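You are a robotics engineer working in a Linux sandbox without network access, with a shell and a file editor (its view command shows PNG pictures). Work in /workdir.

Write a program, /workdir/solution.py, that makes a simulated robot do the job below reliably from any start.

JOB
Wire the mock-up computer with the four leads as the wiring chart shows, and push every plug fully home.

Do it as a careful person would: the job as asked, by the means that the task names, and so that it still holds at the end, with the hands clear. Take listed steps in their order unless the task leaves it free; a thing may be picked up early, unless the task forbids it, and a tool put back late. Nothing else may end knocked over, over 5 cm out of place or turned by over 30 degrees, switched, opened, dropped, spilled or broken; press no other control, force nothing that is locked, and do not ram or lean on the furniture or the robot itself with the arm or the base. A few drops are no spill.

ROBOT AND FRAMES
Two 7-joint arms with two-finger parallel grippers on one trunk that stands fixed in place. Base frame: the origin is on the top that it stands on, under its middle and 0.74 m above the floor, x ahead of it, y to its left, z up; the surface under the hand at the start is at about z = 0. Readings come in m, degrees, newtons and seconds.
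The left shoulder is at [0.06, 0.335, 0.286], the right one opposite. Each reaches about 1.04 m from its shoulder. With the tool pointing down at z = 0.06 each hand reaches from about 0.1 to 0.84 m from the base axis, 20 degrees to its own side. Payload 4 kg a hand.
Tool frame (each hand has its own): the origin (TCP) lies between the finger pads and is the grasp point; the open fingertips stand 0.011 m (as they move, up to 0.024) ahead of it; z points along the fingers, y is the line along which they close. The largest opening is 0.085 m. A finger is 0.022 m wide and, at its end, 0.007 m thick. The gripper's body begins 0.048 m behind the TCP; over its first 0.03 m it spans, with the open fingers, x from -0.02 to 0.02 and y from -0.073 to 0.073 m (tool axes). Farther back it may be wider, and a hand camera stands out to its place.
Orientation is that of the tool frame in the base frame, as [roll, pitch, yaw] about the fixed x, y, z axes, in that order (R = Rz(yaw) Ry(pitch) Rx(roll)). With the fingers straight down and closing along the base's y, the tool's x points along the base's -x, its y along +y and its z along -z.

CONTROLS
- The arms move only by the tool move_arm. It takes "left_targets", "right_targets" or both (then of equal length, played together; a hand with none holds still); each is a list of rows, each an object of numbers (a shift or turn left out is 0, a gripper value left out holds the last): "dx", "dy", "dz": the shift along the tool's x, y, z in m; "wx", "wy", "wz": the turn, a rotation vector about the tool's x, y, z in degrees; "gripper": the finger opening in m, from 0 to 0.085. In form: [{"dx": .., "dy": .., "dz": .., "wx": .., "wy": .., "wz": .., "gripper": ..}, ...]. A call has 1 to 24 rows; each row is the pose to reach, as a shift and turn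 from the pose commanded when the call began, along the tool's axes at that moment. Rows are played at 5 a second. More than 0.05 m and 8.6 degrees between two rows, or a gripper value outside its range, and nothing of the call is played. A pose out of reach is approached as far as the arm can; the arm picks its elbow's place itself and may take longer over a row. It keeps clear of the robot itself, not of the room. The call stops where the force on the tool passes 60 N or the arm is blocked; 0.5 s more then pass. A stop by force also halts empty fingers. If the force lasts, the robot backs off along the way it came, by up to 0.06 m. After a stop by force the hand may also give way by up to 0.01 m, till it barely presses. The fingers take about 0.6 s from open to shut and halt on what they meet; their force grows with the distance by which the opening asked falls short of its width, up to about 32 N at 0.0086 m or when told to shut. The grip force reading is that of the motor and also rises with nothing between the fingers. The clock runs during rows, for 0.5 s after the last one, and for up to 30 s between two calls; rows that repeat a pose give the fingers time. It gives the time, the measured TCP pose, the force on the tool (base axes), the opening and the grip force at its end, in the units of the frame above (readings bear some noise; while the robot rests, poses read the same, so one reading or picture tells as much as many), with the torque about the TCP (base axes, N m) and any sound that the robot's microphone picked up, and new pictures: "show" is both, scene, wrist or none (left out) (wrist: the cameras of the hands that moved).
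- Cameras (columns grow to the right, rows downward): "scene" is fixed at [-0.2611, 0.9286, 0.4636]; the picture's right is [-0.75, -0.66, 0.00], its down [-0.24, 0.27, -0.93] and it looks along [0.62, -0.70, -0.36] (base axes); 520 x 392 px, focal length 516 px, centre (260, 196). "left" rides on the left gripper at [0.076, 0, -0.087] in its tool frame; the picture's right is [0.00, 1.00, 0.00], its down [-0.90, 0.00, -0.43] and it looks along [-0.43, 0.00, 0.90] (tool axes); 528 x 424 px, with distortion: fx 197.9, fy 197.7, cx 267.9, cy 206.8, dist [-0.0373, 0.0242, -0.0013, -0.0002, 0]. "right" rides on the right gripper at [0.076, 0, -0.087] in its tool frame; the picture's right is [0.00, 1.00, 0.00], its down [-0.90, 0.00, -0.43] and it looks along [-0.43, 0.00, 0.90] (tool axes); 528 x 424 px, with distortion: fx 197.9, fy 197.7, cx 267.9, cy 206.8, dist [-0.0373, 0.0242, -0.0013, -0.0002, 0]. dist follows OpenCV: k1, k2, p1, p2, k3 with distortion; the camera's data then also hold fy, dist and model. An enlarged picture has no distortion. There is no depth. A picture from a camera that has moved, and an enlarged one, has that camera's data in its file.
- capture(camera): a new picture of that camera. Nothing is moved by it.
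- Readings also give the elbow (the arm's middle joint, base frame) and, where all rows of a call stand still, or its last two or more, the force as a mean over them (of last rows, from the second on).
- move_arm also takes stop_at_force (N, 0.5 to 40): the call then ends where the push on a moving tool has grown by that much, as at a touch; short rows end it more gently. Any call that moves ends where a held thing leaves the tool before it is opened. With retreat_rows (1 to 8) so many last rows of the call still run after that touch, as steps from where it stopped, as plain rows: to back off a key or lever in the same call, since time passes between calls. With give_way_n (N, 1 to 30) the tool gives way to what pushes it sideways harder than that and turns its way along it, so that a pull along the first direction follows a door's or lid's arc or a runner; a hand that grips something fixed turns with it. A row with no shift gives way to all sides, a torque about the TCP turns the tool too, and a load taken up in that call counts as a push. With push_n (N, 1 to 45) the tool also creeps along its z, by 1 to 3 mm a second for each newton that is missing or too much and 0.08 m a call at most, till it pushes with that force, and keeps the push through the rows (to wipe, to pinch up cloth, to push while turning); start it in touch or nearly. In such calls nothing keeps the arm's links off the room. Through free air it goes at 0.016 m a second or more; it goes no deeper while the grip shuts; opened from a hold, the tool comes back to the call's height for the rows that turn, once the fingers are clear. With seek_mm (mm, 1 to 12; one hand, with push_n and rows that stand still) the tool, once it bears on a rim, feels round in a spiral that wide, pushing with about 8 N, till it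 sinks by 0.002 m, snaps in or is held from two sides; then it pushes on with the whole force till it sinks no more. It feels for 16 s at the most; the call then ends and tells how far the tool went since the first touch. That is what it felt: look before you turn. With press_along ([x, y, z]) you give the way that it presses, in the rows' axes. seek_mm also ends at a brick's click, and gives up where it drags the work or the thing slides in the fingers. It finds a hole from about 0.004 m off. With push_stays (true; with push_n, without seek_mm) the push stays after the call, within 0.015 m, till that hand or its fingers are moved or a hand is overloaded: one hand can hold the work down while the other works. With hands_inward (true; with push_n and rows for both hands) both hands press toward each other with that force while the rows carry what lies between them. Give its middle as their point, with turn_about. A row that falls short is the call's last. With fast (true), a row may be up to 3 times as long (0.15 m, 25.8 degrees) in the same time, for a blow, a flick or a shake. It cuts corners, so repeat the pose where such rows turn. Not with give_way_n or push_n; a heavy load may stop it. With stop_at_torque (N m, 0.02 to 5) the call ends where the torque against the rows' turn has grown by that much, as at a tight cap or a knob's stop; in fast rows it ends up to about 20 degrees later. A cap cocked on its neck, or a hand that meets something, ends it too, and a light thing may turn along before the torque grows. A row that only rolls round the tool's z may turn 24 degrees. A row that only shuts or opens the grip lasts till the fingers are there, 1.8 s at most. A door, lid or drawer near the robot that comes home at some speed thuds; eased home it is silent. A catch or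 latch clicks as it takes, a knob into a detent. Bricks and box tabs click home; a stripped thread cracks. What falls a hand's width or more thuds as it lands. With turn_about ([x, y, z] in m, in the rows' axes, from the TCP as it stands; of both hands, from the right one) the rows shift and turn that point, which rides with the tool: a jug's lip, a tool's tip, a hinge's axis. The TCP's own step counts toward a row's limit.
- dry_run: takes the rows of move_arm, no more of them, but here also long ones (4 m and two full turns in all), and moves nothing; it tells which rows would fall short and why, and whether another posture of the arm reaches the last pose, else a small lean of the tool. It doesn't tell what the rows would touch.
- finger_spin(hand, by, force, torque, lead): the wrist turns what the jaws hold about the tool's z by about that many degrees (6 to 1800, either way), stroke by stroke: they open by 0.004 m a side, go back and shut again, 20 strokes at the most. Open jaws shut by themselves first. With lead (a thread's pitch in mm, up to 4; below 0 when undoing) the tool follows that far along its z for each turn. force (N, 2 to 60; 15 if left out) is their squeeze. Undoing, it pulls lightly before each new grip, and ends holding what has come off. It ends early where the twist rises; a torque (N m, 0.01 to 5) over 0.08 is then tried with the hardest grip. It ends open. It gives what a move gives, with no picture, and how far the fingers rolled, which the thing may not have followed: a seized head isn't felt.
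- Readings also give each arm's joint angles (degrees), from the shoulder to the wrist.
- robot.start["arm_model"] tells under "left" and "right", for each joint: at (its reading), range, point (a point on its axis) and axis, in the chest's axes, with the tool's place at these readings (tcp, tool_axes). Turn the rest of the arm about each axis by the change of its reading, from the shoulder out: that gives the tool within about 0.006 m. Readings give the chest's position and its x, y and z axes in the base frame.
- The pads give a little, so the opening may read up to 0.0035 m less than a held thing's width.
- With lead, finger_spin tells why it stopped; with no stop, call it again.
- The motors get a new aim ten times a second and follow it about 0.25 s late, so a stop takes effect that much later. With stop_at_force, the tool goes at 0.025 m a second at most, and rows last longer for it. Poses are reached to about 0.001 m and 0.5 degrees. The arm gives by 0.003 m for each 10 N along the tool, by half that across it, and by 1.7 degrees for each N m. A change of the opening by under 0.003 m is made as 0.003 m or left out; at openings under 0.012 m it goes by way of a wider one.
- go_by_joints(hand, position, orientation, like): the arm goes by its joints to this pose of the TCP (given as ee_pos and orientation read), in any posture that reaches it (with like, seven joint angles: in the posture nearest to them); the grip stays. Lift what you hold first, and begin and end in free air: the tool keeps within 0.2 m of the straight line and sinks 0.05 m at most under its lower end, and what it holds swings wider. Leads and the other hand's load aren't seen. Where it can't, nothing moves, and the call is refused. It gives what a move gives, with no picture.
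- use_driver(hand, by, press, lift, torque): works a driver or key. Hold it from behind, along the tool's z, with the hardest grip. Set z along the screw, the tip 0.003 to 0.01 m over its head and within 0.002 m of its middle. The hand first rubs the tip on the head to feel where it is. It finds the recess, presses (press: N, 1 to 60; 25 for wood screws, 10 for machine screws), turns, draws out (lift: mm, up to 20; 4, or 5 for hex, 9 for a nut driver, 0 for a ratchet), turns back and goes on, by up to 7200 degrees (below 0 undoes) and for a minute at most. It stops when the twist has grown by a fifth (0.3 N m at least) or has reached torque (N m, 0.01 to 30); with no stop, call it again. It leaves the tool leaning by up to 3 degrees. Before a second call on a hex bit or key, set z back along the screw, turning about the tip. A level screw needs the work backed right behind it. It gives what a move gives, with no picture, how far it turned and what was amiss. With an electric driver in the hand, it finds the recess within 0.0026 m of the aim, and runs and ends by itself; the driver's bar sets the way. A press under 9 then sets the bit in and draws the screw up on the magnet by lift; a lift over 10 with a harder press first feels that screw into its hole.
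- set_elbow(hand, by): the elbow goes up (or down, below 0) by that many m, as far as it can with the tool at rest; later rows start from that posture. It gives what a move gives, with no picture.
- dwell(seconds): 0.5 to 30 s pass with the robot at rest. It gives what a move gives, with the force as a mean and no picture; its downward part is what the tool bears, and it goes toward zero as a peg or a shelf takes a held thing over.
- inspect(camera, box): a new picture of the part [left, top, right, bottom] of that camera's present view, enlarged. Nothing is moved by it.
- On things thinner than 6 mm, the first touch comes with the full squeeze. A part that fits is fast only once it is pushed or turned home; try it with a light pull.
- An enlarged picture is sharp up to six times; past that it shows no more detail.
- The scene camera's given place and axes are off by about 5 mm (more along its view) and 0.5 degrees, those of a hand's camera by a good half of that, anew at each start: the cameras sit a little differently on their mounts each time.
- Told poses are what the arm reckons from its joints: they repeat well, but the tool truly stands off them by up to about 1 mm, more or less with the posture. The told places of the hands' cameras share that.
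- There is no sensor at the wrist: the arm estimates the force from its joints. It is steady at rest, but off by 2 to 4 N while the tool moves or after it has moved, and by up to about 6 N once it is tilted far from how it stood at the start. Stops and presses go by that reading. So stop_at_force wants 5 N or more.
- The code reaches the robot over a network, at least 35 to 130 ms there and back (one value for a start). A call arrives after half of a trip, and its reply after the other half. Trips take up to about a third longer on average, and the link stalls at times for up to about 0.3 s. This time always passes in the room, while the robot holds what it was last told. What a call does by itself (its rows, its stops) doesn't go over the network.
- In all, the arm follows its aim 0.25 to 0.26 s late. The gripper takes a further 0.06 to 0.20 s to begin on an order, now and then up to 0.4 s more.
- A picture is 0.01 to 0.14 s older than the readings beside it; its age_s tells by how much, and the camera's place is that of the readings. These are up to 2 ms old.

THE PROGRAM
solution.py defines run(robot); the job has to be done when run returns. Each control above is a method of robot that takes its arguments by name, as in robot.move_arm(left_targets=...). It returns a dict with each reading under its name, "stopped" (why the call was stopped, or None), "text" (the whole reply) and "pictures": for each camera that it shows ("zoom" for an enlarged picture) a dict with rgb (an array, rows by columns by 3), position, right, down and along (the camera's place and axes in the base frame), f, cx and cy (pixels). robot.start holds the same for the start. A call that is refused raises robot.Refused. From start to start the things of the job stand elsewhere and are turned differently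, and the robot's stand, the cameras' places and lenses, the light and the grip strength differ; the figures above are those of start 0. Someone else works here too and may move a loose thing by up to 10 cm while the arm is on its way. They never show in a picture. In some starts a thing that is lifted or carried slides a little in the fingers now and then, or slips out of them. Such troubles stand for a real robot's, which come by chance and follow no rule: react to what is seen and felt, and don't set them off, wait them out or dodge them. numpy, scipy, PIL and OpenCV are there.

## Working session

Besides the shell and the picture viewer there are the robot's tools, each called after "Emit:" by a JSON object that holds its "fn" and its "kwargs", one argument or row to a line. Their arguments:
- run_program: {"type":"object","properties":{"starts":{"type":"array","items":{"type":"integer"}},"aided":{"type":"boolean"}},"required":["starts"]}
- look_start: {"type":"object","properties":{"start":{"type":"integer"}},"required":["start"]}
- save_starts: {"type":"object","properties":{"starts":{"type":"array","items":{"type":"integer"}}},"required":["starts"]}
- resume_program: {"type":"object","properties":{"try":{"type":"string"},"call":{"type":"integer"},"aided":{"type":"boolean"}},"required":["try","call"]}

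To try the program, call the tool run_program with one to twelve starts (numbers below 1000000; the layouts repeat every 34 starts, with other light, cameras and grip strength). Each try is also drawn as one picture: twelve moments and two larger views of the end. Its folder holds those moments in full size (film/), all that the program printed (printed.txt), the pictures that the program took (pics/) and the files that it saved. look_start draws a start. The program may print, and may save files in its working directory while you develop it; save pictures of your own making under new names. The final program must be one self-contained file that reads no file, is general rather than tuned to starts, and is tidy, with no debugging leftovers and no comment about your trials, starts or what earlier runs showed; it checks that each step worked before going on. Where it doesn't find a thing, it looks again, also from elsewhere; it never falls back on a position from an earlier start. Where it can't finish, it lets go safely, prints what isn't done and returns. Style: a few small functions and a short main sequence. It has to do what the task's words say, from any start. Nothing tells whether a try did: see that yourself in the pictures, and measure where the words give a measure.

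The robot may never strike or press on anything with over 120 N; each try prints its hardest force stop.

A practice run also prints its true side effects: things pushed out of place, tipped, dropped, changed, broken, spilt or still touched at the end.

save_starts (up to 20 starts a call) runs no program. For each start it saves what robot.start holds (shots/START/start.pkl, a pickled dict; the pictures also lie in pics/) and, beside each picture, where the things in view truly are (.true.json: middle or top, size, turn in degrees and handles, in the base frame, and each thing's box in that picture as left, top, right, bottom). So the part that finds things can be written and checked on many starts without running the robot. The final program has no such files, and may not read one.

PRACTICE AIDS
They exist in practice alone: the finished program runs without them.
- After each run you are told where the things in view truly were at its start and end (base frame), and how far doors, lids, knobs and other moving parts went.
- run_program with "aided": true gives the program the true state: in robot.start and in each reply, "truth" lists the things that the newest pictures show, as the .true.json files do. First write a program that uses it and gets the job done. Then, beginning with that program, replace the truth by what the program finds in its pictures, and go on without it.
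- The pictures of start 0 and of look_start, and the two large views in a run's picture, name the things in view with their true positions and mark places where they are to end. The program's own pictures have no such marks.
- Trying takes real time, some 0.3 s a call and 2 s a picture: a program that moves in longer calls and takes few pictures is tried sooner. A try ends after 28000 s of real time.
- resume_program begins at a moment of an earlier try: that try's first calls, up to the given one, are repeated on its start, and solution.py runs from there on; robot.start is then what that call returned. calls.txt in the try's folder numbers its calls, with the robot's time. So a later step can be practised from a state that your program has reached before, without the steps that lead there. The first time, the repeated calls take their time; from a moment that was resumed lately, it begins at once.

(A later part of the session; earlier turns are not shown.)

Emit:
{"fn": "run_program", "kwargs": {
  "starts": [1001,2417,3530,4648,5752,6869,7983,8094,9105,10226,11347,12468],
  "aided": false
}}

```text
start 1001: the program ran to its end; ended at 670 s after 385 calls; force stops 0; side effects: none; picture: runs/026_start1001/film.png
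truly, at the start (base frame, m): yellow video lead middle [0.142, 0.557, 0.003]; yellow video plug middle [0.248, 0.547, 0.006], turned -112.0 degrees; yellow video plug middle [0.223, 0.488, 0.006], turned -112.0 degrees; red power lead middle [0.214, 0.397, 0.003]; red power plug middle [0.31, 0.444, 0.006], turned -81.0 degrees; red power plug middle [0.319, 0.381, 0.006], turned -81.0 degrees; green audio lead middle [0.205, 0.238, 0.003]; green audio plug middle [0.311, 0.273, 0.006], turned -86.0 degrees; green audio plug middle [0.308, 0.209, 0.006], turned -87.0 degrees; blue usb lead middle [0.219, 0.191, 0.004]; blue usb plug middle [0.318, 0.155, 0.005], turned -125.0 degrees; blue usb plug middle [0.283, 0.103, 0.005], turned -128.0 degrees; wiring chart middle [0.548, 0.335, 0.255], turned -90.0 degrees; yellow keycap middle [0.31, -0.04, 0.016], turned -90.0 degrees; red keycap middle [0.26, -0.04, 0.016], turned -90.0 degrees; green keycap middle [0.31, -0.09, 0.016], turned -90.0 degrees
truly, at the end (base frame, m): yellow video lead middle [0.265, 0.274, 0.016]; yellow video plug middle [0.354, 0.367, 0.033], turned -89.0 degrees; yellow video plug middle [0.355, 0.179, 0.034], turned -90.0 degrees; red power lead middle [0.259, 0.512, 0.018]; red power plug middle [0.355, 0.58, 0.034], turned -90.0 degrees; red power plug middle [0.355, 0.443, 0.034], turned -90.0 degrees; green audio lead middle [0.276, 0.176, 0.016]; green audio plug middle [0.358, 0.291, 0.034], turned -90.0 degrees; green audio plug middle [0.357, 0.059, 0.034], turned -90.0 degrees; blue usb lead middle [0.257, 0.457, 0.017]; blue usb plug middle [0.355, 0.513, 0.034], turned -90.0 degrees; blue usb plug middle [0.355, 0.405, 0.034], turned -90.0 degrees; wiring chart middle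 [0.548, 0.335, 0.255], turned -90.0 degrees; card cage middle [0.24, -0.67, 0.058], turned -90.0 degrees; blue kit board middle [0.255, -0.67, 0.012], turned -90.0 degrees; oak retaining bar middle [0.34, -0.67, 0.015], turned -90.0 degrees
All eight plugs are home.

start 2417: the program ran to its end; ended at 604 s after 379 calls; force stops 0; side effects: none; picture: runs/026_start2417/film.png
truly, at the start (base frame, m): yellow video lead middle [0.183, 0.153, 0.004]; yellow video plug middle [0.245, 0.239, 0.006], turned -52.0 degrees; yellow video plug middle [0.281, 0.195, 0.006], turned -52.0 degrees; red power lead middle [0.223, 0.108, 0.004]; red power plug middle [0.331, 0.131, 0.006], turned -92.0 degrees; red power plug middle [0.318, 0.067, 0.006], turned -93.0 degrees; green audio lead middle [0.248, -0.025, 0.004]; green audio plug middle [0.355, 0.003, 0.006], turned -92.0 degrees; green audio plug middle [0.35, -0.06, 0.006], turned -94.0 degrees; blue usb lead middle [0.184, -0.078, 0.005]; blue usb plug middle [0.284, -0.104, 0.005], turned -121.0 degrees; blue usb plug middle [0.257, -0.158, 0.005], turned -121.0 degrees; wiring chart middle [0.598, 0.035, 0.255], turned -90.0 degrees; yellow keycap middle [0.36, -0.34, 0.016], turned -90.0 degrees; red keycap middle [0.31, -0.34, 0.016], turned -90.0 degrees; green key switch middle [0.255, -0.318, 0.019], turned -90.0 degrees
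truly, at the end (base frame, m): yellow video lead middle [0.316, -0.027, 0.017]; yellow video plug middle [0.405, 0.067, 0.034], turned -90.0 degrees; yellow video plug middle [0.405, -0.121, 0.034], turned -90.0 degrees; red power lead middle [0.309, 0.212, 0.017]; red power plug middle [0.405, 0.28, 0.034], turned -90.0 degrees; red power plug middle [0.405, 0.143, 0.034], turned -90.0 degrees; green audio lead middle [0.325, -0.124, 0.017]; green audio plug middle [0.407, -0.009, 0.034], turned -90.0 degrees; green audio plug middle [0.407, -0.241, 0.034], turned -90.0 degrees; blue usb lead middle [0.307, 0.162, 0.016]; blue usb plug middle [0.405, 0.213, 0.034], turned -90.0 degrees; blue usb plug middle [0.405, 0.105, 0.034], turned -90.0 degrees; wiring chart middle [0.598, 0.035, 0.255], turned -90.0 degrees; keypad case middle [0.305, -0.52, 0.027], turned -90.0 degrees; yellow key switch middle [0.255, -0.399, 0.019], turned -90.0 degrees; teal kit board middle [0.305, -0.52, 0.008], turned -90.0 degrees
All eight plugs are home.

start 3530: the program ran to its end; ended at 602 s after 385 calls; force stops 0; side effects: none; picture: runs/026_start3530/film.png
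truly, at the start (base frame, m): yellow video lead middle [0.186, 0.281, 0.003]; yellow video plug middle [0.29, 0.26, 0.006], turned -119.0 degrees; yellow video plug middle [0.259, 0.204, 0.006], turned -119.0 degrees; red power lead middle [0.198, 0.105, 0.003]; red power plug middle [0.298, 0.142, 0.006], turned -87.0 degrees; red power plug middle [0.301, 0.079, 0.006], turned -87.0 degrees; green audio lead middle [0.211, 0.021, 0.003]; green audio plug middle [0.32, 0.029, 0.006], turned -103.0 degrees; green audio plug middle [0.306, -0.033, 0.006], turned -103.0 degrees; blue usb lead middle [0.258, -0.148, 0.003]; blue usb plug middle [0.347, -0.09, 0.005], turned -75.0 degrees; blue usb plug middle [0.364, -0.152, 0.005], turned -75.0 degrees; wiring chart middle [0.598, 0.035, 0.255], turned -90.0 degrees; yellow keycap middle [0.36, -0.34, 0.016], turned -90.0 degrees
truly, at the end (base frame, m): yellow video lead middle [0.315, -0.027, 0.017]; yellow video plug middle [0.405, 0.067, 0.034], turned -90.0 degrees; yellow video plug middle [0.405, -0.121, 0.034], turned -90.0 degrees; red power lead middle [0.309, 0.212, 0.018]; red power plug middle [0.405, 0.28, 0.034], turned -90.0 degrees; red power plug middle [0.405, 0.143, 0.034], turned -90.0 degrees; green audio lead middle [0.326, -0.124, 0.017]; green audio plug middle [0.407, -0.009, 0.034], turned -90.0 degrees; green audio plug middle [0.407, -0.241, 0.034], turned -90.0 degrees; blue usb lead middle [0.308, 0.161, 0.016]; blue usb plug middle [0.405, 0.213, 0.034], turned -90.0 degrees; blue usb plug middle [0.405, 0.105, 0.034], turned -90.0 degrees; wiring chart middle [0.598, 0.035, 0.255], turned -90.0 degrees; keypad case middle [0.305, -0.52, 0.027], turned -90.0 degrees; yellow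 key switch middle [0.255, -0.399, 0.019], turned -90.0 degrees; teal kit board middle [0.305, -0.52, 0.008], turned -90.0 degrees
All eight plugs are home.

start 4648: the program ran to its end; ended at 660 s after 392 calls; force stops 0; side effects: none; picture: runs/026_start4648/film.png
truly, at the start (base frame, m): yellow video lead middle [0.193, 0.147, 0.003]; yellow video plug middle [0.254, 0.234, 0.006], turned -53.0 degrees; yellow video plug middle [0.293, 0.183, 0.006], turned -53.0 degrees; red power lead middle [0.268, 0.132, 0.004]; red power plug middle [0.362, 0.192, 0.006], turned -88.0 degrees; red power plug middle [0.365, 0.129, 0.006], turned -88.0 degrees; green audio lead middle [0.226, 0.008, 0.003]; green audio plug middle [0.331, 0.039, 0.006], turned -91.0 degrees; green audio plug middle [0.33, -0.025, 0.006], turned -91.0 degrees; blue usb lead middle [0.2, -0.155, 0.003]; blue usb plug middle [0.286, -0.091, 0.005], turned -71.0 degrees; blue usb plug middle [0.307, -0.152, 0.005], turned -71.0 degrees; wiring chart middle [0.598, 0.035, 0.255], turned -90.0 degrees; yellow keycap middle [0.36, -0.34, 0.016], turned -90.0 degrees; red keycap middle [0.31, -0.34, 0.016], turned -90.0 degrees; green key switch middle [0.255, -0.318, 0.019], turned -90.0 degrees
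truly, at the end (base frame, m): yellow video lead middle [0.315, -0.027, 0.02]; yellow video plug middle [0.404, 0.066, 0.034], turned -89.0 degrees; yellow video plug middle [0.405, -0.121, 0.035], turned -90.0 degrees; red power lead middle [0.311, 0.197, 0.018]; red power plug middle [0.405, 0.28, 0.034], turned -90.0 degrees; red power plug middle [0.405, 0.143, 0.034], turned -90.0 degrees; green audio lead middle [0.324, -0.125, 0.02]; green audio plug middle [0.407, -0.009, 0.034], turned -89.0 degrees; green audio plug middle [0.407, -0.241, 0.034], turned -91.0 degrees; blue usb lead middle [0.308, 0.161, 0.016]; blue usb plug middle [0.405, 0.213, 0.034], turned -90.0 degrees; blue usb plug middle [0.405, 0.105, 0.033], turned -90.0 degrees; wiring chart middle [0.598, 0.035, 0.255], turned -90.0 degrees; keypad case middle [0.305, -0.52, 0.027], turned -90.0 degrees; yellow key switch middle [0.255, -0.399, 0.019], turned -90.0 degrees; teal kit board middle [0.305, -0.52, 0.008], turned -90.0 degrees
All eight plugs are home.

start 5752: the program ran to its end; ended at 567 s after 379 calls; force stops 0; side effects: none; picture: runs/026_start5752/film.png
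truly, at the start (base frame, m): yellow video lead middle [0.193, 0.22, 0.003]; yellow video plug middle [0.287, 0.27, 0.006], turned -80.0 degrees; yellow video plug middle [0.299, 0.207, 0.006], turned -80.0 degrees; red power lead middle [0.258, 0.129, 0.003]; red power plug middle [0.364, 0.144, 0.006], turned -99.0 degrees; red power plug middle [0.354, 0.081, 0.006], turned -99.0 degrees; green audio lead middle [0.192, -0.006, 0.003]; green audio plug middle [0.301, 0.0, 0.006], turned -104.0 degrees; green audio plug middle [0.286, -0.062, 0.006], turned -104.0 degrees; blue usb lead middle [0.253, -0.158, 0.003]; blue usb plug middle [0.355, -0.186, 0.005], turned -123.0 degrees; blue usb plug middle [0.321, -0.24, 0.005], turned -123.0 degrees; wiring chart middle [0.595, 0.036, 0.255], turned -90.0 degrees; yellow keycap middle [0.36, -0.34, 0.016], turned -90.0 degrees; red keycap middle [0.31, -0.34, 0.016], turned -90.0 degrees; green key switch middle [0.255, -0.318, 0.019], turned -90.0 degrees
truly, at the end (base frame, m): yellow video lead middle [0.315, -0.028, 0.017]; yellow video plug middle [0.405, 0.067, 0.034], turned -90.0 degrees; yellow video plug middle [0.405, -0.121, 0.034], turned -90.0 degrees; red power lead middle [0.309, 0.212, 0.018]; red power plug middle [0.405, 0.28, 0.034], turned -90.0 degrees; red power plug middle [0.405, 0.143, 0.034], turned -90.0 degrees; green audio lead middle [0.325, -0.124, 0.017]; green audio plug middle [0.407, -0.009, 0.034], turned -90.0 degrees; green audio plug middle [0.407, -0.241, 0.034], turned -90.0 degrees; blue usb lead middle [0.307, 0.161, 0.017]; blue usb plug middle [0.404, 0.213, 0.034], turned -90.0 degrees; blue usb plug middle [0.405, 0.105, 0.034], turned -90.0 degrees; wiring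 chart middle [0.595, 0.036, 0.255], turned -90.0 degrees; keypad case middle [0.305, -0.52, 0.027], turned -90.0 degrees; yellow key switch middle [0.255, -0.399, 0.019], turned -90.0 degrees; teal kit board middle [0.305, -0.52, 0.008], turned -90.0 degrees
All eight plugs are home.

start 6869: the program ran to its end; ended at 705 s after 482 calls; force stops 0; side effects: none; picture: runs/026_start6869/film.png
truly, at the start (base frame, m): yellow video lead middle [0.21, 0.575, 0.004]; yellow video plug middle [0.322, 0.556, 0.006], turned -116.0 degrees; yellow video plug middle [0.264, 0.48, 0.006], turned -131.0 degrees; red power lead middle [0.264, 0.496, 0.003]; red power plug middle [0.368, 0.506, 0.006], turned -107.0 degrees; red power plug middle [0.359, 0.441, 0.006], turned -102.0 degrees; green audio lead middle [0.194, 0.257, 0.003]; green audio plug middle [0.282, 0.321, 0.006], turned -71.0 degrees; green audio plug middle [0.303, 0.26, 0.006], turned -71.0 degrees; blue usb lead middle [0.215, 0.14, 0.003]; blue usb plug middle [0.317, 0.17, 0.005], turned -91.0 degrees; blue usb plug middle [0.316, 0.106, 0.005], turned -91.0 degrees; yellow keycap middle [0.36, -0.04, 0.016], turned -90.0 degrees; red keycap middle [0.31, -0.04, 0.016], turned -90.0 degrees; green key switch middle [0.255, -0.018, 0.019], turned -90.0 degrees; wiring chart middle [0.598, 0.335, 0.255], turned -90.0 degrees
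truly, at the end (base frame, m): yellow video lead middle [0.316, 0.274, 0.017]; yellow video plug middle [0.405, 0.367, 0.034], turned -90.0 degrees; yellow video plug middle [0.404, 0.179, 0.034], turned -90.0 degrees; red power lead middle [0.309, 0.512, 0.018]; red power plug middle [0.405, 0.58, 0.034], turned -90.0 degrees; red power plug middle [0.405, 0.443, 0.034], turned -90.0 degrees; green audio lead middle [0.326, 0.175, 0.017]; green audio plug middle [0.407, 0.291, 0.034], turned -89.0 degrees; green audio plug middle [0.407, 0.059, 0.034], turned -90.0 degrees; blue usb lead middle [0.308, 0.457, 0.016]; blue usb plug middle [0.405, 0.513, 0.034], turned -90.0 degrees; blue usb plug middle [0.405, 0.405, 0.034], turned -90.0 degrees; wiring chart middle [0.598, 0.335, 0.255], turned -90.0 degrees; card cage middle [0.29, -0.67, 0.058], turned -90.0 degrees; blue kit board middle [0.305, -0.67, 0.012], turned -90.0 degrees
Trying again: the green plug has slid in the fingers.
All eight plugs are home.

start 7983: the program ran to its end; ended at 603 s after 385 calls; force stops 0; side effects: none; picture: runs/026_start7983/film.png
truly, at the start (base frame, m): yellow video lead middle [0.256, 0.469, 0.003]; yellow video plug middle [0.359, 0.496, 0.006], turned -93.0 degrees; yellow video plug middle [0.356, 0.432, 0.006], turned -93.0 degrees; red power lead middle [0.234, 0.341, 0.003]; red power plug middle [0.337, 0.371, 0.006], turned -91.0 degrees; red power plug middle [0.336, 0.307, 0.006], turned -91.0 degrees; green audio lead middle [0.254, 0.191, 0.003]; green audio plug middle [0.33, 0.268, 0.006], turned -62.0 degrees; green audio plug middle [0.36, 0.212, 0.006], turned -62.0 degrees; blue usb lead middle [0.216, 0.009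, 0.003]; blue usb plug middle [0.279, 0.094, 0.005], turned -54.0 degrees; blue usb plug middle [0.317, 0.043, 0.005], turned -54.0 degrees; wiring chart middle [0.598, 0.285, 0.255], turned -90.0 degrees; yellow keycap middle [0.36, -0.09, 0.016], turned -90.0 degrees; red keycap middle [0.31, -0.09, 0.016], turned -90.0 degrees; green key switch middle [0.255, -0.068, 0.019], turned -90.0 degrees
truly, at the end (base frame, m): yellow video lead middle [0.316, 0.224, 0.018]; yellow video plug middle [0.405, 0.317, 0.034], turned -90.0 degrees; yellow video plug middle [0.405, 0.129, 0.034], turned -90.0 degrees; red power lead middle [0.309, 0.462, 0.017]; red power plug middle [0.405, 0.53, 0.034], turned -90.0 degrees; red power plug middle [0.405, 0.393, 0.034], turned -90.0 degrees; green audio lead middle [0.327, 0.126, 0.016]; green audio plug middle [0.408, 0.241, 0.034], turned -90.0 degrees; green audio plug middle [0.407, 0.009, 0.034], turned -90.0 degrees; blue usb lead middle [0.307, 0.407, 0.017]; blue usb plug middle [0.405, 0.463, 0.034], turned -90.0 degrees; blue usb plug middle [0.405, 0.355, 0.034], turned -90.0 degrees; wiring chart middle [0.598, 0.285, 0.255], turned -90.0 degrees
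All eight plugs are home.

start 8094: the program ran to its end; ended at 595 s after 382 calls; force stops 0; side effects: none; picture: runs/026_start8094/film.png
truly, at the start (base frame, m): yellow video lead middle [0.2, 0.158, 0.003]; yellow video plug middle [0.265, 0.243, 0.006], turned -55.0 degrees; yellow video plug middle [0.302, 0.191, 0.006], turned -55.0 degrees; red power lead middle [0.266, 0.004, 0.003]; red power plug middle [0.335, 0.086, 0.006], turned -58.0 degrees; red power plug middle [0.37, 0.032, 0.006], turned -57.0 degrees; green audio lead middle [0.203, -0.045, 0.004]; green audio plug middle [0.306, 0.007, 0.006], turned -78.0 degrees; green audio plug middle [0.305, -0.065, 0.006], turned -77.0 degrees; blue usb lead middle [0.266, -0.153, 0.003]; blue usb plug middle [0.372, -0.142, 0.005], turned -101.0 degrees; blue usb plug middle [0.359, -0.205, 0.005], turned -101.0 degrees; wiring chart middle [0.598, 0.035, 0.255], turned -90.0 degrees; green key switch middle [0.255, -0.318, 0.019], turned -90.0 degrees; yellow keycap middle [0.36, -0.34, 0.016], turned -90.0 degrees; red keycap middle [0.31, -0.34, 0.016], turned -90.0 degrees
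truly, at the end (base frame, m): yellow video lead middle [0.315, -0.027, 0.017]; yellow video plug middle [0.404, 0.067, 0.034], turned -89.0 degrees; yellow video plug middle [0.405, -0.121, 0.034], turned -90.0 degrees; red power lead middle [0.309, 0.212, 0.018]; red power plug middle [0.405, 0.28, 0.034], turned -90.0 degrees; red power plug middle [0.405, 0.143, 0.034], turned -90.0 degrees; green audio lead middle [0.325, -0.125, 0.016]; green audio plug middle [0.407, -0.009, 0.034], turned -90.0 degrees; green audio plug middle [0.407, -0.241, 0.034], turned -91.0 degrees; blue usb lead middle [0.307, 0.161, 0.017]; blue usb plug middle [0.405, 0.213, 0.035], turned -90.0 degrees; blue usb plug middle [0.405, 0.105, 0.034], turned -90.0 degrees; wiring chart middle [0.598, 0.035, 0.255], turned -90.0 degrees; keypad case middle [0.305, -0.52, 0.027], turned -90.0 degrees; yellow key switch middle [0.255, -0.399, 0.019], turned -90.0 degrees; teal kit board middle [0.305, -0.52, 0.008], turned -90.0 degrees
All eight plugs are home.

start 9105: the program ran to its end; ended at 643 s after 410 calls; force stops 0; side effects: none; picture: runs/026_start9105/film.png
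truly, at the start (base frame, m): yellow video lead middle [0.256, 0.469, 0.003]; yellow video plug middle [0.359, 0.496, 0.006], turned -93.0 degrees; yellow video plug middle [0.356, 0.432, 0.006], turned -93.0 degrees; red power lead middle [0.234, 0.341, 0.003]; red power plug middle [0.337, 0.371, 0.006], turned -91.0 degrees; red power plug middle [0.336, 0.307, 0.006], turned -91.0 degrees; green audio lead middle [0.254, 0.191, 0.003]; green audio plug middle [0.33, 0.268, 0.006], turned -62.0 degrees; green audio plug middle [0.36, 0.212, 0.006], turned -62.0 degrees; blue usb lead middle [0.216, 0.009, 0.003]; blue usb plug middle [0.279, 0.094, 0.005], turned -54.0 degrees; blue usb plug middle [0.317, 0.043, 0.005], turned -54.0 degrees; wiring chart middle [0.598, 0.285, 0.255], turned -90.0 degrees; yellow keycap middle [0.36, -0.09, 0.016], turned -90.0 degrees; red keycap middle [0.31, -0.09, 0.016], turned -90.0 degrees; green key switch middle [0.255, -0.068, 0.019], turned -90.0 degrees
truly, at the end (base frame, m): yellow video lead middle [0.315, 0.223, 0.016]; yellow video plug middle [0.405, 0.317, 0.033], turned -89.0 degrees; yellow video plug middle [0.405, 0.129, 0.034], turned -90.0 degrees; red power lead middle [0.309, 0.462, 0.017]; red power plug middle [0.405, 0.53, 0.034], turned -90.0 degrees; red power plug middle [0.405, 0.393, 0.034], turned -90.0 degrees; green audio lead middle [0.326, 0.127, 0.017]; green audio plug middle [0.407, 0.241, 0.034], turned -90.0 degrees; green audio plug middle [0.407, 0.009, 0.034], turned -90.0 degrees; blue usb lead middle [0.307, 0.407, 0.017]; blue usb plug middle [0.405, 0.463, 0.034], turned -90.0 degrees; blue usb plug middle [0.405, 0.355, 0.035], turned -90.0 degrees; wiring chart middle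 [0.598, 0.285, 0.255], turned -90.0 degrees
Trying again: the green plug has slid in the fingers.
All eight plugs are home.

start 10226: the program ran to its end; ended at 595 s after 379 calls; force stops 0; side effects: none; picture: runs/026_start10226/film.png
truly, at the start (base frame, m): yellow video lead middle [0.248, 0.21, 0.003]; yellow video plug middle [0.354, 0.236, 0.006], turned -89.0 degrees; yellow video plug middle [0.346, 0.174, 0.006], turned -94.0 degrees; red power lead middle [0.224, 0.116, 0.003]; red power plug middle [0.332, 0.127, 0.006], turned -97.0 degrees; red power plug middle [0.316, 0.068, 0.006], turned -104.0 degrees; green audio lead middle [0.237, -0.034, 0.003]; green audio plug middle [0.337, 0.008, 0.006], turned -84.0 degrees; green audio plug middle [0.344, -0.055, 0.006], turned -84.0 degrees; blue usb lead middle [0.159, -0.168, 0.003]; blue usb plug middle [0.257, -0.126, 0.005], turned -84.0 degrees; blue usb plug middle [0.263, -0.189, 0.005], turned -84.0 degrees; wiring chart middle [0.598, 0.035, 0.255], turned -90.0 degrees; yellow keycap middle [0.36, -0.34, 0.016], turned -90.0 degrees; red keycap middle [0.31, -0.34, 0.016], turned -90.0 degrees; green key switch middle [0.255, -0.318, 0.019], turned -90.0 degrees
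truly, at the end (base frame, m): yellow video lead middle [0.316, -0.027, 0.017]; yellow video plug middle [0.405, 0.067, 0.034], turned -90.0 degrees; yellow video plug middle [0.405, -0.121, 0.034], turned -90.0 degrees; red power lead middle [0.309, 0.212, 0.017]; red power plug middle [0.405, 0.28, 0.034], turned -90.0 degrees; red power plug middle [0.405, 0.143, 0.034], turned -90.0 degrees; green audio lead middle [0.325, -0.124, 0.017]; green audio plug middle [0.407, -0.009, 0.034], turned -90.0 degrees; green audio plug middle [0.407, -0.241, 0.034], turned -90.0 degrees; blue usb lead middle [0.307, 0.162, 0.016]; blue usb plug middle [0.405, 0.213, 0.034], turned -90.0 degrees; blue usb plug middle [0.405, 0.105, 0.034], turned -90.0 degrees; wiring chart middle [0.598, 0.035, 0.255], turned -90.0 degrees; keypad case middle [0.305, -0.52, 0.027], turned -90.0 degrees; yellow key switch middle [0.255, -0.399, 0.019], turned -90.0 degrees; teal kit board middle [0.305, -0.52, 0.008], turned -90.0 degrees
All eight plugs are home.

start 11347: the program ran to its end; ended at 616 s after 384 calls; force stops 0; side effects: none; picture: runs/026_start11347/film.png
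truly, at the start (base frame, m): yellow video lead middle [0.192, 0.348, 0.003]; yellow video plug middle [0.278, 0.411, 0.006], turned -71.0 degrees; yellow video plug middle [0.299, 0.351, 0.006], turned -71.0 degrees; red power lead middle [0.188, 0.244, 0.004]; red power plug middle [0.28, 0.3, 0.006], turned -77.0 degrees; red power plug middle [0.295, 0.237, 0.006], turned -77.0 degrees; green audio lead middle [0.119, 0.216, 0.003]; green audio plug middle [0.223, 0.249, 0.006], turned -90.0 degrees; green audio plug middle [0.223, 0.185, 0.006], turned -90.0 degrees; blue usb lead middle [0.195, -0.006, 0.003]; blue usb plug middle [0.28, 0.059, 0.005], turned -70.0 degrees; blue usb plug middle [0.302, -0.001, 0.005], turned -70.0 degrees; wiring chart middle [0.548, 0.185, 0.255], turned -90.0 degrees; yellow keycap middle [0.31, -0.19, 0.016], turned -90.0 degrees; red keycap middle [0.26, -0.19, 0.016], turned -90.0 degrees; green key switch middle [0.205, -0.168, 0.019], turned -90.0 degrees
truly, at the end (base frame, m): yellow video lead middle [0.264, 0.123, 0.017]; yellow video plug middle [0.354, 0.217, 0.034], turned -89.0 degrees; yellow video plug middle [0.354, 0.029, 0.034], turned -91.0 degrees; red power lead middle [0.259, 0.362, 0.019]; red power plug middle [0.355, 0.43, 0.035], turned -90.0 degrees; red power plug middle [0.355, 0.293, 0.034], turned -90.0 degrees; green audio lead middle [0.275, 0.025, 0.017]; green audio plug middle [0.357, 0.141, 0.034], turned -90.0 degrees; green audio plug middle [0.357, -0.091, 0.034], turned -90.0 degrees; blue usb lead middle [0.257, 0.31, 0.02]; blue usb plug middle [0.355, 0.363, 0.034], turned -90.0 degrees; blue usb plug middle [0.355, 0.255, 0.035], turned -90.0 degrees; wiring chart middle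 [0.548, 0.185, 0.255], turned -90.0 degrees; keypad case middle [0.255, -0.37, 0.027], turned -90.0 degrees; teal kit board middle [0.255, -0.37, 0.008], turned -90.0 degrees; keypad leaflet middle [0.504, -0.37, 0.133], turned -90.0 degrees
All eight plugs are home.

start 12468: the program ran to its end; ended at 605 s after 371 calls; force stops 0; side effects: none; picture: runs/026_start12468/film.png
truly, at the start (base frame, m): yellow video lead middle [0.193, 0.147, 0.003]; yellow video plug middle [0.254, 0.234, 0.006], turned -53.0 degrees; yellow video plug middle [0.293, 0.183, 0.006], turned -53.0 degrees; red power lead middle [0.268, 0.132, 0.004]; red power plug middle [0.362, 0.192, 0.006], turned -88.0 degrees; red power plug middle [0.365, 0.129, 0.006], turned -88.0 degrees; green audio lead middle [0.226, 0.008, 0.003]; green audio plug middle [0.331, 0.039, 0.006], turned -91.0 degrees; green audio plug middle [0.33, -0.025, 0.006], turned -91.0 degrees; blue usb lead middle [0.2, -0.155, 0.003]; blue usb plug middle [0.286, -0.091, 0.005], turned -71.0 degrees; blue usb plug middle [0.307, -0.152, 0.005], turned -71.0 degrees; wiring chart middle [0.598, 0.035, 0.255], turned -90.0 degrees; green key switch middle [0.255, -0.318, 0.019], turned -90.0 degrees; yellow keycap middle [0.36, -0.34, 0.016], turned -90.0 degrees; red keycap middle [0.31, -0.34, 0.016], turned -90.0 degrees
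truly, at the end (base frame, m): yellow video lead middle [0.315, -0.027, 0.018]; yellow video plug middle [0.405, 0.067, 0.035], turned -90.0 degrees; yellow video plug middle [0.405, -0.121, 0.034], turned -90.0 degrees; red power lead middle [0.311, 0.197, 0.017]; red power plug middle [0.405, 0.28, 0.033], turned -90.0 degrees; red power plug middle [0.405, 0.143, 0.033], turned -90.0 degrees; green audio lead middle [0.325, -0.125, 0.017]; green audio plug middle [0.407, -0.009, 0.034], turned -90.0 degrees; green audio plug middle [0.407, -0.241, 0.034], turned -91.0 degrees; blue usb lead middle [0.307, 0.161, 0.017]; blue usb plug middle [0.405, 0.213, 0.035], turned -90.0 degrees; blue usb plug middle [0.405, 0.105, 0.034], turned -90.0 degrees; wiring chart middle [0.598, 0.035, 0.255], turned -90.0 degrees; keypad case middle [0.305, -0.52, 0.027], turned -90.0 degrees; yellow key switch middle [0.255, -0.399, 0.019], turned -90.0 degrees; teal kit board middle [0.305, -0.52, 0.008], turned -90.0 degrees
All eight plugs are home.
```

```bash
cd /workdir && cmp solution.py final_v4.py && wc -l solution.py && ls runs | tail -30 && cat runs/026_start6869/printed.txt && tail -5 runs/026_start6869/calls.txt
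```

```text
1026 solution.py
023_start62
023_start63
024_start34
024_start35
024_start37
024_start43
024_start46
024_start49
024_start65
024_start66
025_start24
025_start25
025_start35
025_start37
025_start51
025_start58
025_start59
025_start65
026_start1001
026_start10226
026_start11347
026_start12468
026_start2417
026_start3530
026_start4648
026_start5752
026_start6869
026_start7983
026_start8094
026_start9105
Trying again: the green plug has slid in the fingers.
All eight plugs are home.
478 700.5 s move_arm
479 700.6 s inspect
480 702.3 s move_arm
481 702.4 s inspect
482 705.0 s move_arm
```

```bash
cd /workdir && sed -n 1,420p solution.py
```

```text
"""Wires the mock-up computer with its four leads, using the left arm and the camera on its hand."""
from collections import Counter, namedtuple
from contextlib import suppress
from functools import cached_property
from itertools import product

import cv2
import numpy as np
from scipy.optimize import least_squares
from scipy.spatial.transform import Rotation as Rot

MM = 0.001
X, Y, Z = np.eye(3)

# The rig's frame has its origin on the bench under the units' faces, x into them and y to the left.
# A plug's frame has its origin on the front of its body and x along its metal tip.
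# Each lead has its plugs' and its sockets' sizes, how far its loop stands out once it is wired,
# and the two sockets, left then right, that the wiring chart joins with it.
Lead = namedtuple('Lead', 'width height tip hole loop sockets')
LEADS = {
    'green': Lead(.011, .011, .014, (.0045, .0045), .13, ('COMPUTER SOUND', 'SPEAKER IN')),
    'red': Lead(.012, .012, .009, (.0066, .0066), .18, ('BATTERY OUT', 'COMPUTER POWER')),
    'yellow': Lead(.021, .011, .009, (.0152, .0057), .165, ('COMPUTER VIDEO', 'MONITOR IN')),
    'blue': Lead(.017, .010, .009, (.0132, .0057), .19, ('DRIVE DATA', 'COMPUTER USB')),
}
SOCKET_Y = {'DRIVE DATA': .177, 'MONITOR IN': -.157, 'COMPUTER VIDEO': .031, 'COMPUTER USB': .069,
            'BATTERY OUT': .244, 'COMPUTER POWER': .107, 'COMPUTER SOUND': -.045, 'SPEAKER IN': -.277}
SOCKET_Z = .034
COLOUR_AT = {name: colour for colour, lead in LEADS.items() for name in lead.sockets}
BODY, RELIEF, CABLE = .0288, .0101, .004
MIDDLE = np.array([-.015, 0, 0])
SPINE = np.array([[.009, 0, 0], MIDDLE, [-BODY, 0, 0]])

# The robot: the closed fingertips ahead of the TCP, the wrist behind it, and how near that gets to the shoulder.
FINGERTIP = .024
SHOULDER, WRIST, NEAREST = np.array([.06, .335, .286]), .31, .265
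FEET = np.array([[.06, .335, 0], [0, 0, 0], [.06, -.335, 0]])
POSTURE = [-45, 20, -45, 120, -145, -50, -20]
OPEN, STANDOFF = .085, .035


class Setback(Exception):
    """A step didn't work."""


# ---------------------------------------------------------------- geometry

def rot(axis, degrees):
    return Rot.from_euler(axis, degrees, degrees=True)


def down(heading=0., lean=0.):
    """The tool pointing down, its camera behind it; with lean it points that far ahead."""
    return rot('z', heading) * rot('y', 180 - lean)


def lattice(*axes):
    """All combinations of the values; an axis with a single value takes no dimension."""
    return np.stack(np.meshgrid(*axes, indexing='ij'), -1).squeeze()


def span(low, high, step):
    return low + step * np.arange(round((high - low) / step) + 1)


class Pose:
    def __init__(self, at, turn=Rot.identity()):
        self.at, self.turn = np.array(at, float), turn

    def __call__(self, points):
        return self.at + np.asarray(points) @ self.turn.as_matrix().T

    def __mul__(self, other):
        return Pose(self(other.at), self.turn * other.turn)

    def __add__(self, shift):
        return Pose(self.at + shift, self.turn)

    def __sub__(self, shift):
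        return Pose(self.at - shift, self.turn)

    def inv(self):
        return Pose(-self.turn.inv().apply(self.at), self.turn.inv())

    def turned(self, axis, degrees):
        return Pose(self.at, self.turn * rot(axis, degrees))

    def angles(self):
        """Roll, pitch and heading in degrees."""
        return self.turn.as_euler('xyz', degrees=True)


def heading_of(tool):
    """Where the tool heads, within the range that the wrist can turn through."""
    return (tool.angles()[2] + 70) % 360 - 250


def headroom(tool):
    """How far the tool has to rise so that the wrist isn't too near the shoulder."""
    x, y, z = tool([0, 0, -WRIST]) - SHOULDER
    inside = NEAREST ** 2 - x * x - y * y
    return max(0., np.sqrt(inside) - z) if inside > 0 else 0.


class View:
    """A picture and its camera, corrected for how the camera sits on its mount."""

    def __init__(self, picture, mount, wood=None):
        self.picture, self.wood = picture, wood
        axes = np.array([picture['right'], picture['down'], picture['along']], float)
        self.centre = picture['position'] + mount[:3] @ axes
        self.axes = Rot.from_rotvec(mount[3:]).as_matrix() @ axes

    def project(self, points):
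        lens = self.picture
        x, y, z = np.moveaxis((points - self.centre) @ self.axes.T, -1, 0)
        x, y = x / z, y / z
        k1, k2, p1, p2, k3 = lens.get('dist', np.zeros(5))
        r2 = x * x + y * y
        gain = 1 + r2 * (k1 + r2 * (k2 + r2 * k3))
        u = x * gain + 2 * p1 * x * y + p2 * (r2 + 2 * x * x)
        v = y * gain + 2 * p2 * x * y + p1 * (r2 + 2 * y * y)
        return np.stack([lens['cx'] + lens['f'] * u, lens['cy'] + lens.get('fy', lens['f']) * v], -1)

    def scale(self, point):
        """Pixels to a metre at that point."""
        return self.picture['f'] / ((point - self.centre) @ self.axes[2])

    @cached_property
    def rgb(self):
        return cv2.GaussianBlur(self.picture['rgb'].astype(np.float32), (0, 0), .8)

    @cached_property
    def masks(self):
        """For each lead's colour the pixels that have it, judged against the bench's wood."""
        red, green, blue = np.moveaxis(np.log((self.rgb + 4) / self.wood), -1, 0)
        u, v = green - red, blue - green
        glare = self.rgb[..., 0] > 250
        masks = {'red': (u < -.38) & (v > -.3), 'green': (u > .3) & (v < .15), 'blue': (u > .2) & (v > .5),
                 'yellow': (v < -.33 + .15 * glare) & (u > .15 * v - .1) & (u < .25)}
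        return {colour: mask.astype(np.float32) for colour, mask in masks.items()}

    def tint(self, colour):
        """An image that is high on that colour and about zero on the wood, in light or shade."""
        weights = {'red': (1, -1, 0), 'green': (-1, 1, 0), 'blue': (-.5, -.5, 1), 'yellow': (0, 1, -1)}
        return np.float32(self.rgb / self.wood @ weights[colour])

    def shows(self, colour, points):
        return sample(self.masks[colour], self.project(points))


def sample(image, pixels):
    """The image's values at those pixels; zero outside of it."""
    flat = pixels.reshape(len(pixels), -1, 2).astype(np.float32)
    return cv2.remap(image, flat, None, cv2.INTER_LINEAR).reshape(pixels.shape[:-1] + image.shape[2:])


# ---------------------------------------------------------------- seeing the rig

def unit_rim(inner, outer, inset):
    """Points that far inside the bottom, the back and the outer edge of a unit at the end of the rig."""
    across = np.linspace(inner, outer, 9)[1:-1]
    return ([(0, y, .02 + inset) for y in across] + [(.065 - inset, y, .063) for y in across]
            + [(x, outer - np.sign(outer) * inset, .063) for x in span(.008, .058, .01)])


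def match_rig(view, near, reach, step):
    """The rig's pose that best fits its blue battery and its green speaker, and how well (0 to 1)."""
    places = near + lattice(span(-reach[0], reach[0], step), span(-reach[1], reach[1], step), 0).reshape(-1, 1, 3)
    fit = 1
    for colour, edges in (('blue', (.222, .305)), ('green', (-.244, -.309))):
        contrast = [np.sign(inset) * view.shows(colour, places + unit_rim(*edges, inset * MM)).mean(1)
                    for inset in (-12, -8, -4, -1.5, 1.5, 4, 8, 12)]
        fit = fit * np.sqrt(np.clip(2 * np.mean(contrast, 0), 0, 1))
    return Pose(places[fit.argmax(), 0]), fit.max()


def socket_pose(rig, socket):
    return rig * Pose([0, SOCKET_Y[socket], SOCKET_Z])


def match_socket(view, rig, socket, reach):
    """The middle of a socket, a dark hole in a light rim, and how well it matches (0 to 1)."""
    step, rim = .1 * MM, .7 * MM
    wide, high = np.array(LEADS[COLOUR_AT[socket]].hole) / 2

    def patch(margin):
        return lattice(0, span(-wide - margin, wide + margin, step), span(-high - margin, high + margin, step))

    _, y, z = np.moveaxis(np.abs(patch(MM)), -1, 0)
    beyond = np.hypot(y, z) - wide if wide == high else np.maximum(y - wide, z - high)
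    pattern = cv2.GaussianBlur(np.float32((beyond > 0) & (beyond < rim)), (0, 0), 1.2)
    used = np.float32((beyond > -1.5 * MM) & (beyond < rim))
    face = socket_pose(rig, socket)
    grey = sample(view.rgb.mean(2), view.project(face(patch(MM + reach))))
    fit = np.nan_to_num(cv2.matchTemplate(grey, pattern, cv2.TM_CCOEFF_NORMED, mask=used), posinf=0, neginf=0)
    peak = np.array(np.unravel_index(fit.argmax(), fit.shape))
    return face(np.r_[0, peak * step - reach]), fit.max()


def adjust(rough, sightings):
    """The rig's pose and the camera's mounting error that best explain the sockets seen so far."""
    spread = np.r_[2 * MM, 2 * MM, 4 * MM, np.radians([.3] * 3), 6 * MM, 6 * MM, 1.]

    def unpack(values):
        values = values * spread
        return Pose(rough.at + [*values[6:8], 0], rot('z', values[8]) * rough.turn), values[:6]

    def misses(values):
        rig, mount = unpack(values)
        result = [values]
        for socket, picture, pixel in sightings:
            view, point = View(picture, mount), socket_pose(rig, socket).at
            result.append((view.project(point) - pixel) / view.scale(point) / (.15 * MM))
        return np.concatenate(result)

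    return unpack(least_squares(misses, np.zeros(9), loss='soft_l1', f_scale=2).x)


def fit_rig(rough, pictures):
    """The rig's pose and the mounting error from a picture of each socket, in ever narrower searches."""
    rig, mount = rough, np.zeros(6)
    for count, reach, least in ((2, .014, .7), (8, .008, .45), (8, .005, .6), (8, .002, .8)):
        sightings = []
        for socket, picture in zip(SOCKET_Y, pictures[:count]):
            view = View(picture, mount)
            found, fit = match_socket(view, rig, socket, reach)
            if fit > least:
                sightings.append((socket, picture, view.project(found)))
        rig, mount = adjust(rough, sightings)
    return rig, mount, len(sightings)


# ---------------------------------------------------------------- seeing plugs and cables

def match_plug(mask, step, width, headings):
    """For a map with cells that far apart: how well a plug's middle fits at each cell, and its heading."""
    cells = lattice(span(-.04, .04, step), span(-.04, .04, step), 0)
    fits = []
    for heading in headings:
        x, y, _ = np.moveaxis(Pose(MIDDLE, rot('z', -heading))(cells), -1, 0)
        y = np.abs(y)
        body = (x < 0) & (x > -BODY) & (y < width / 2)
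        tail = (x < -BODY - 2 * MM) & (x > -.048) & (y < 2 * MM)
        front = (x > 3 * MM) & (x < .011) & (y < 5 * MM)
        sides = (x < 0) & (x > -BODY) & (y > width / 2 + 3 * MM) & (y < width / 2 + 7 * MM)
        neck = (x < -BODY - 4 * MM) & (x > -.046) & (y > 6.5 * MM) & (y < .012)
        parts = ((body, .8), (tail, .2), (front, -.3), (sides, -.5), (neck, -.3))
        pattern = sum(weight * part / part.sum() for part, weight in parts)
        fits.append(cv2.filter2D(mask, -1, np.float32(pattern), borderType=cv2.BORDER_CONSTANT))
    return np.max(fits, 0), np.asarray(headings)[np.argmax(fits, 0)]


def plug_at(middle, heading):
    return Pose(middle, rot('z', heading)) * Pose(-MIDDLE)


def plug_corners(lead):
    """The corners of a plug's body and of its strain relief."""
    def octagon(x, shrink, bevel):
        wide, high = lead.width / 2 - shrink - .15 * MM, lead.height / 2 - shrink - .1 * MM
        return [(x, a * (wide - cut), b * (high - bevel + cut)) for a, b, cut in product((1, -1), (1, -1), (0, bevel))]

    def circle(x, radius):
        return [(x, radius * np.cos(angle), radius * np.sin(angle)) for angle in np.arange(16) * np.pi / 8]

    body = octagon(0, 0, 1.45 * MM) + octagon(2.1 * MM - BODY, 0, 1.45 * MM) + octagon(-BODY, 1.2 * MM, 1.7 * MM)
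    return np.array(body), np.array(circle(-BODY, 3.75 * MM) + circle(-BODY - RELIEF, 2.7 * MM))


def outline(view, lead, plug):
    """Points of the plug along its outline in the picture, and the outline's outward directions there."""
    hulls = []
    for corners in plug_corners(lead):
        pixels = np.float32(view.project(plug(corners)))
        order = cv2.convexHull(pixels, returnPoints=False)[:, 0]
        hulls.append((corners[order], pixels[order]))
    points, outward = [], []
    for (corners, pixels), (_, other) in zip(hulls, hulls[::-1]):
        for a, b, start, end in zip(corners, np.roll(corners, -1, 0), pixels, np.roll(pixels, -1, 0)):
            count = max(1, round(np.linalg.norm(b - a) / MM))
            along = (end - start) / (np.linalg.norm(end - start) + 1e-9)
            for part in (np.arange(count) + .5) / count:
                if cv2.pointPolygonTest(other, (start + part * (end - start)).tolist(), True) < -1.5:
                    points.append(a + part * (b - a))
                    outward.append((along[1], -along[0]))
    return np.array(points), np.array(outward)


def find_edges(view, colour, pixels, outward, reach):
    """Where the colour ends along each of those directions, and whether it does within reach."""
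    steps = span(-reach - 3, reach + 3, .5)
    lines = pixels[:, None] + steps[:, None] * outward[:, None]
    tint, mask = sample(view.tint(colour), lines), sample(view.masks[colour], lines)
    drop = (tint[:, 4:-8] - tint[:, 8:-4]) * (mask[:, :-12] > .5) * (mask[:, 12:] < .5)
    steps = steps[6:-6]
    best = (drop * (1 - .4 * np.abs(steps) / reach)).argmax(1)
    peak = drop[np.arange(len(drop)), best]
    weight = np.clip(drop - peak[:, None] / 2, 0, None) * (np.abs(steps - steps[best, None]) <= 2)
    return pixels + (weight @ steps / (weight.sum(1) + 1e-9))[:, None] * outward, peak > 0


def find_tip(view, lead, plug):
    """The end of a plug's metal tip, greyer than the wood behind it, as a stretch of outline."""
    pixels = view.project(plug(lattice(span(.005, .025, .1 * MM), span(-.8, .8, .4) * MM, 0)))
    red, _, blue = (sample(view.rgb, pixels).mean(1) + 4).T / view.wood[:, None]
    grey = np.minimum(np.log(blue / red), .25)
    drop = grey[:-8] - grey[8:]
    first = np.argmax(drop > .2)
    end = pixels[first + drop[first:first + 12].argmax() + 4, 2]
    ahead = pixels[-1, 2] - pixels[0, 2]
    parts = ([lead.tip - .5 * MM, 0, lead.hole[1] / 2 - .55 * MM], ahead / np.linalg.norm(ahead), end)
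    return (view, *(np.tile(part, (20, 1)) for part in parts))


def fit_plug(views, colour, guess, spread, hidden=(0, 0), known=()):
    """The plug's pose that fits its outlines, and the share of them that it explains.

    spread tells how far the guess may be off along (mm) and about (degrees) the plug's axes.
    hidden is a stretch of its length that doesn't show; known are stretches of outline found before."""
    spread = np.r_[np.array(spread[:3]) * MM, np.radians(spread[3:])]

    def moved(change):
        change = change * spread
        return guess * Pose(MIDDLE + change[:3], Rot.from_rotvec(change[3:])) * Pose(-MIDDLE)

    def misses(change):
        plug = moved(change)
        return np.concatenate([((view.project(plug(points)) - edges) * outward).sum(1) / view.scale(plug.at)
                               for view, points, outward, edges in seen])

    change = np.zeros(6)
    for reach in np.array([5, 3, 1.5, .8, .6]) * MM:
        plug, seen = moved(change), list(known)
        total = sum(len(points) for _, points, _, _ in known)
        for view in views:
            points, outward = outline(view, LEADS[colour], plug)
            edges, found = find_edges(view, colour, view.project(plug(points)), outward, reach * view.scale(plug.at))
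            used = (points[:, 0] <= hidden[0]) | (points[:, 0] >= hidden[1])
            seen.append((view, points[used & found], outward[used & found], edges[used & found]))
            total += used.sum()
        change = least_squares(lambda c: np.r_[np.arcsinh(misses(c) / (.2 * reach)), c], change).x
    return moved(change), (np.abs(misses(change)) < .35 * MM).sum() / total


def measure_plug(views, colour, near):
    """The pose of the plug that lies near that point, from close views, and how well it fits."""
    lead, best = LEADS[colour], []
    for height in span(lead.height / 2, .04, .008):
        cells = lattice(near[0] + span(-.06, .06, MM), near[1] + span(-.06, .06, MM), height)
        mask = np.mean([view.shows(colour, cells) for view in views], 0)
        fit, heading = match_plug(mask, MM, lead.width, span(-180, 172, 8))
        fit -= 5 * np.linalg.norm((cells - near)[..., :2], axis=-1) + 2 * height
        cell = np.unravel_index(fit.argmax(), fit.shape)
        best.append((fit[cell], plug_at(cells[cell], heading[cell])))
    guess = max(best, key=lambda found: found[0])[1]
    fits = [fit_plug(views, colour, guess, (5, 5, 5, 5, 15, 8))]
    if fits[0][1] < .8:
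        fits += [fit_plug(views, colour, guess.turned('x', roll), (5, 5, 5, 15, 15, 8))
                 for roll in (-35, 35, -75, 75)]
    return max(fits, key=lambda found: found[1] + .05 * (found is fits[0]))


def in_line_with(view, colour, plug, points, margin):
    """Whether those points are seen within that margin of the plug's outline."""
    shape = np.zeros(view.rgb.shape[:2], np.float32)
    for corners in plug_corners(LEADS[colour]):
        cv2.fillConvexPoly(shape, cv2.convexHull(np.int32(view.project(plug(corners)).round())), 1)
    size = 2 * round(margin * view.scale(plug.at)) + 1
    return sample(cv2.dilate(shape, np.ones((size, size))), view.project(points)) > .5


def cable_points(views, colour, plug):
    """For each colour, points on the cables around the plug, at the height where the views agree on them."""
    middle = plug([-.04, 0, 0])
    cells = lattice(middle[0] + span(-.06, .06, 2 * MM), middle[1] + span(-.06, .06, 2 * MM), span(-.008, .046, 2 * MM))
    hidden = np.array([in_line_with(view, colour, plug, cells, 1.5 * MM) for view in views])
    points = {}
    for other in LEADS:
        seen = np.array([view.shows(other, cells) > .5 for view in views])
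        if other == colour:
            seen &= ~hidden
        solid = (seen | hidden).all(0) & (seen.sum(0) >= 2)
        found = solid.sum(2) >= 2
        points[other] = (cells * solid[..., None]).sum(2)[found] / solid.sum(2)[found, None]
        points[other][points[other][:, 2] < 6 * MM, 2] = CABLE / 2
    return points


def follow_cable(points, plug):
    """Poses along the first stretch of a plug's own cable."""
    here, ahead = plug([-BODY - RELIEF, 0, 0]), plug.turn.apply(X)
    for _ in range(7):
        guess = here - 8 * MM * ahead
        near = points[np.linalg.norm((points - guess)[:, :2], axis=1) < 6 * MM]
        found = near.mean(0) if len(near) >= 4 else guess
        ahead = ahead + (here - found) * [1, 1, 0] / (8 * MM)
        here, ahead = found, ahead / np.linalg.norm(ahead)
        if len(near) >= 4:
            yield Pose(here, rot('z', np.degrees(np.arctan2(ahead[1], ahead[0]))))


# ---------------------------------------------------------------- the arm

class Hand:
    """One arm, with the pose it was last told (aim) and its latest readings."""

    def __init__(self, robot, side):
        self.robot, self.side = robot, side
        self.read(robot.start)
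        self.aim = self.pose
        self.lens = robot.start['pictures'][side]
        axes = np.transpose([self.lens[key] for key in ('right', 'down', 'along')])
        self.camera = self.pose.inv() * Pose(self.lens['position'], Rot.from_matrix(axes))
        self.mount, self.wood = np.zeros(6), None

    def read(self, reply):
        turn = rot('xyz', reply[self.side + '_orientation'])
        self.pose = Pose(reply[self.side + '_ee_pos'], turn)
        self.force = np.array(reply[self.side + '_ft_force'])
```

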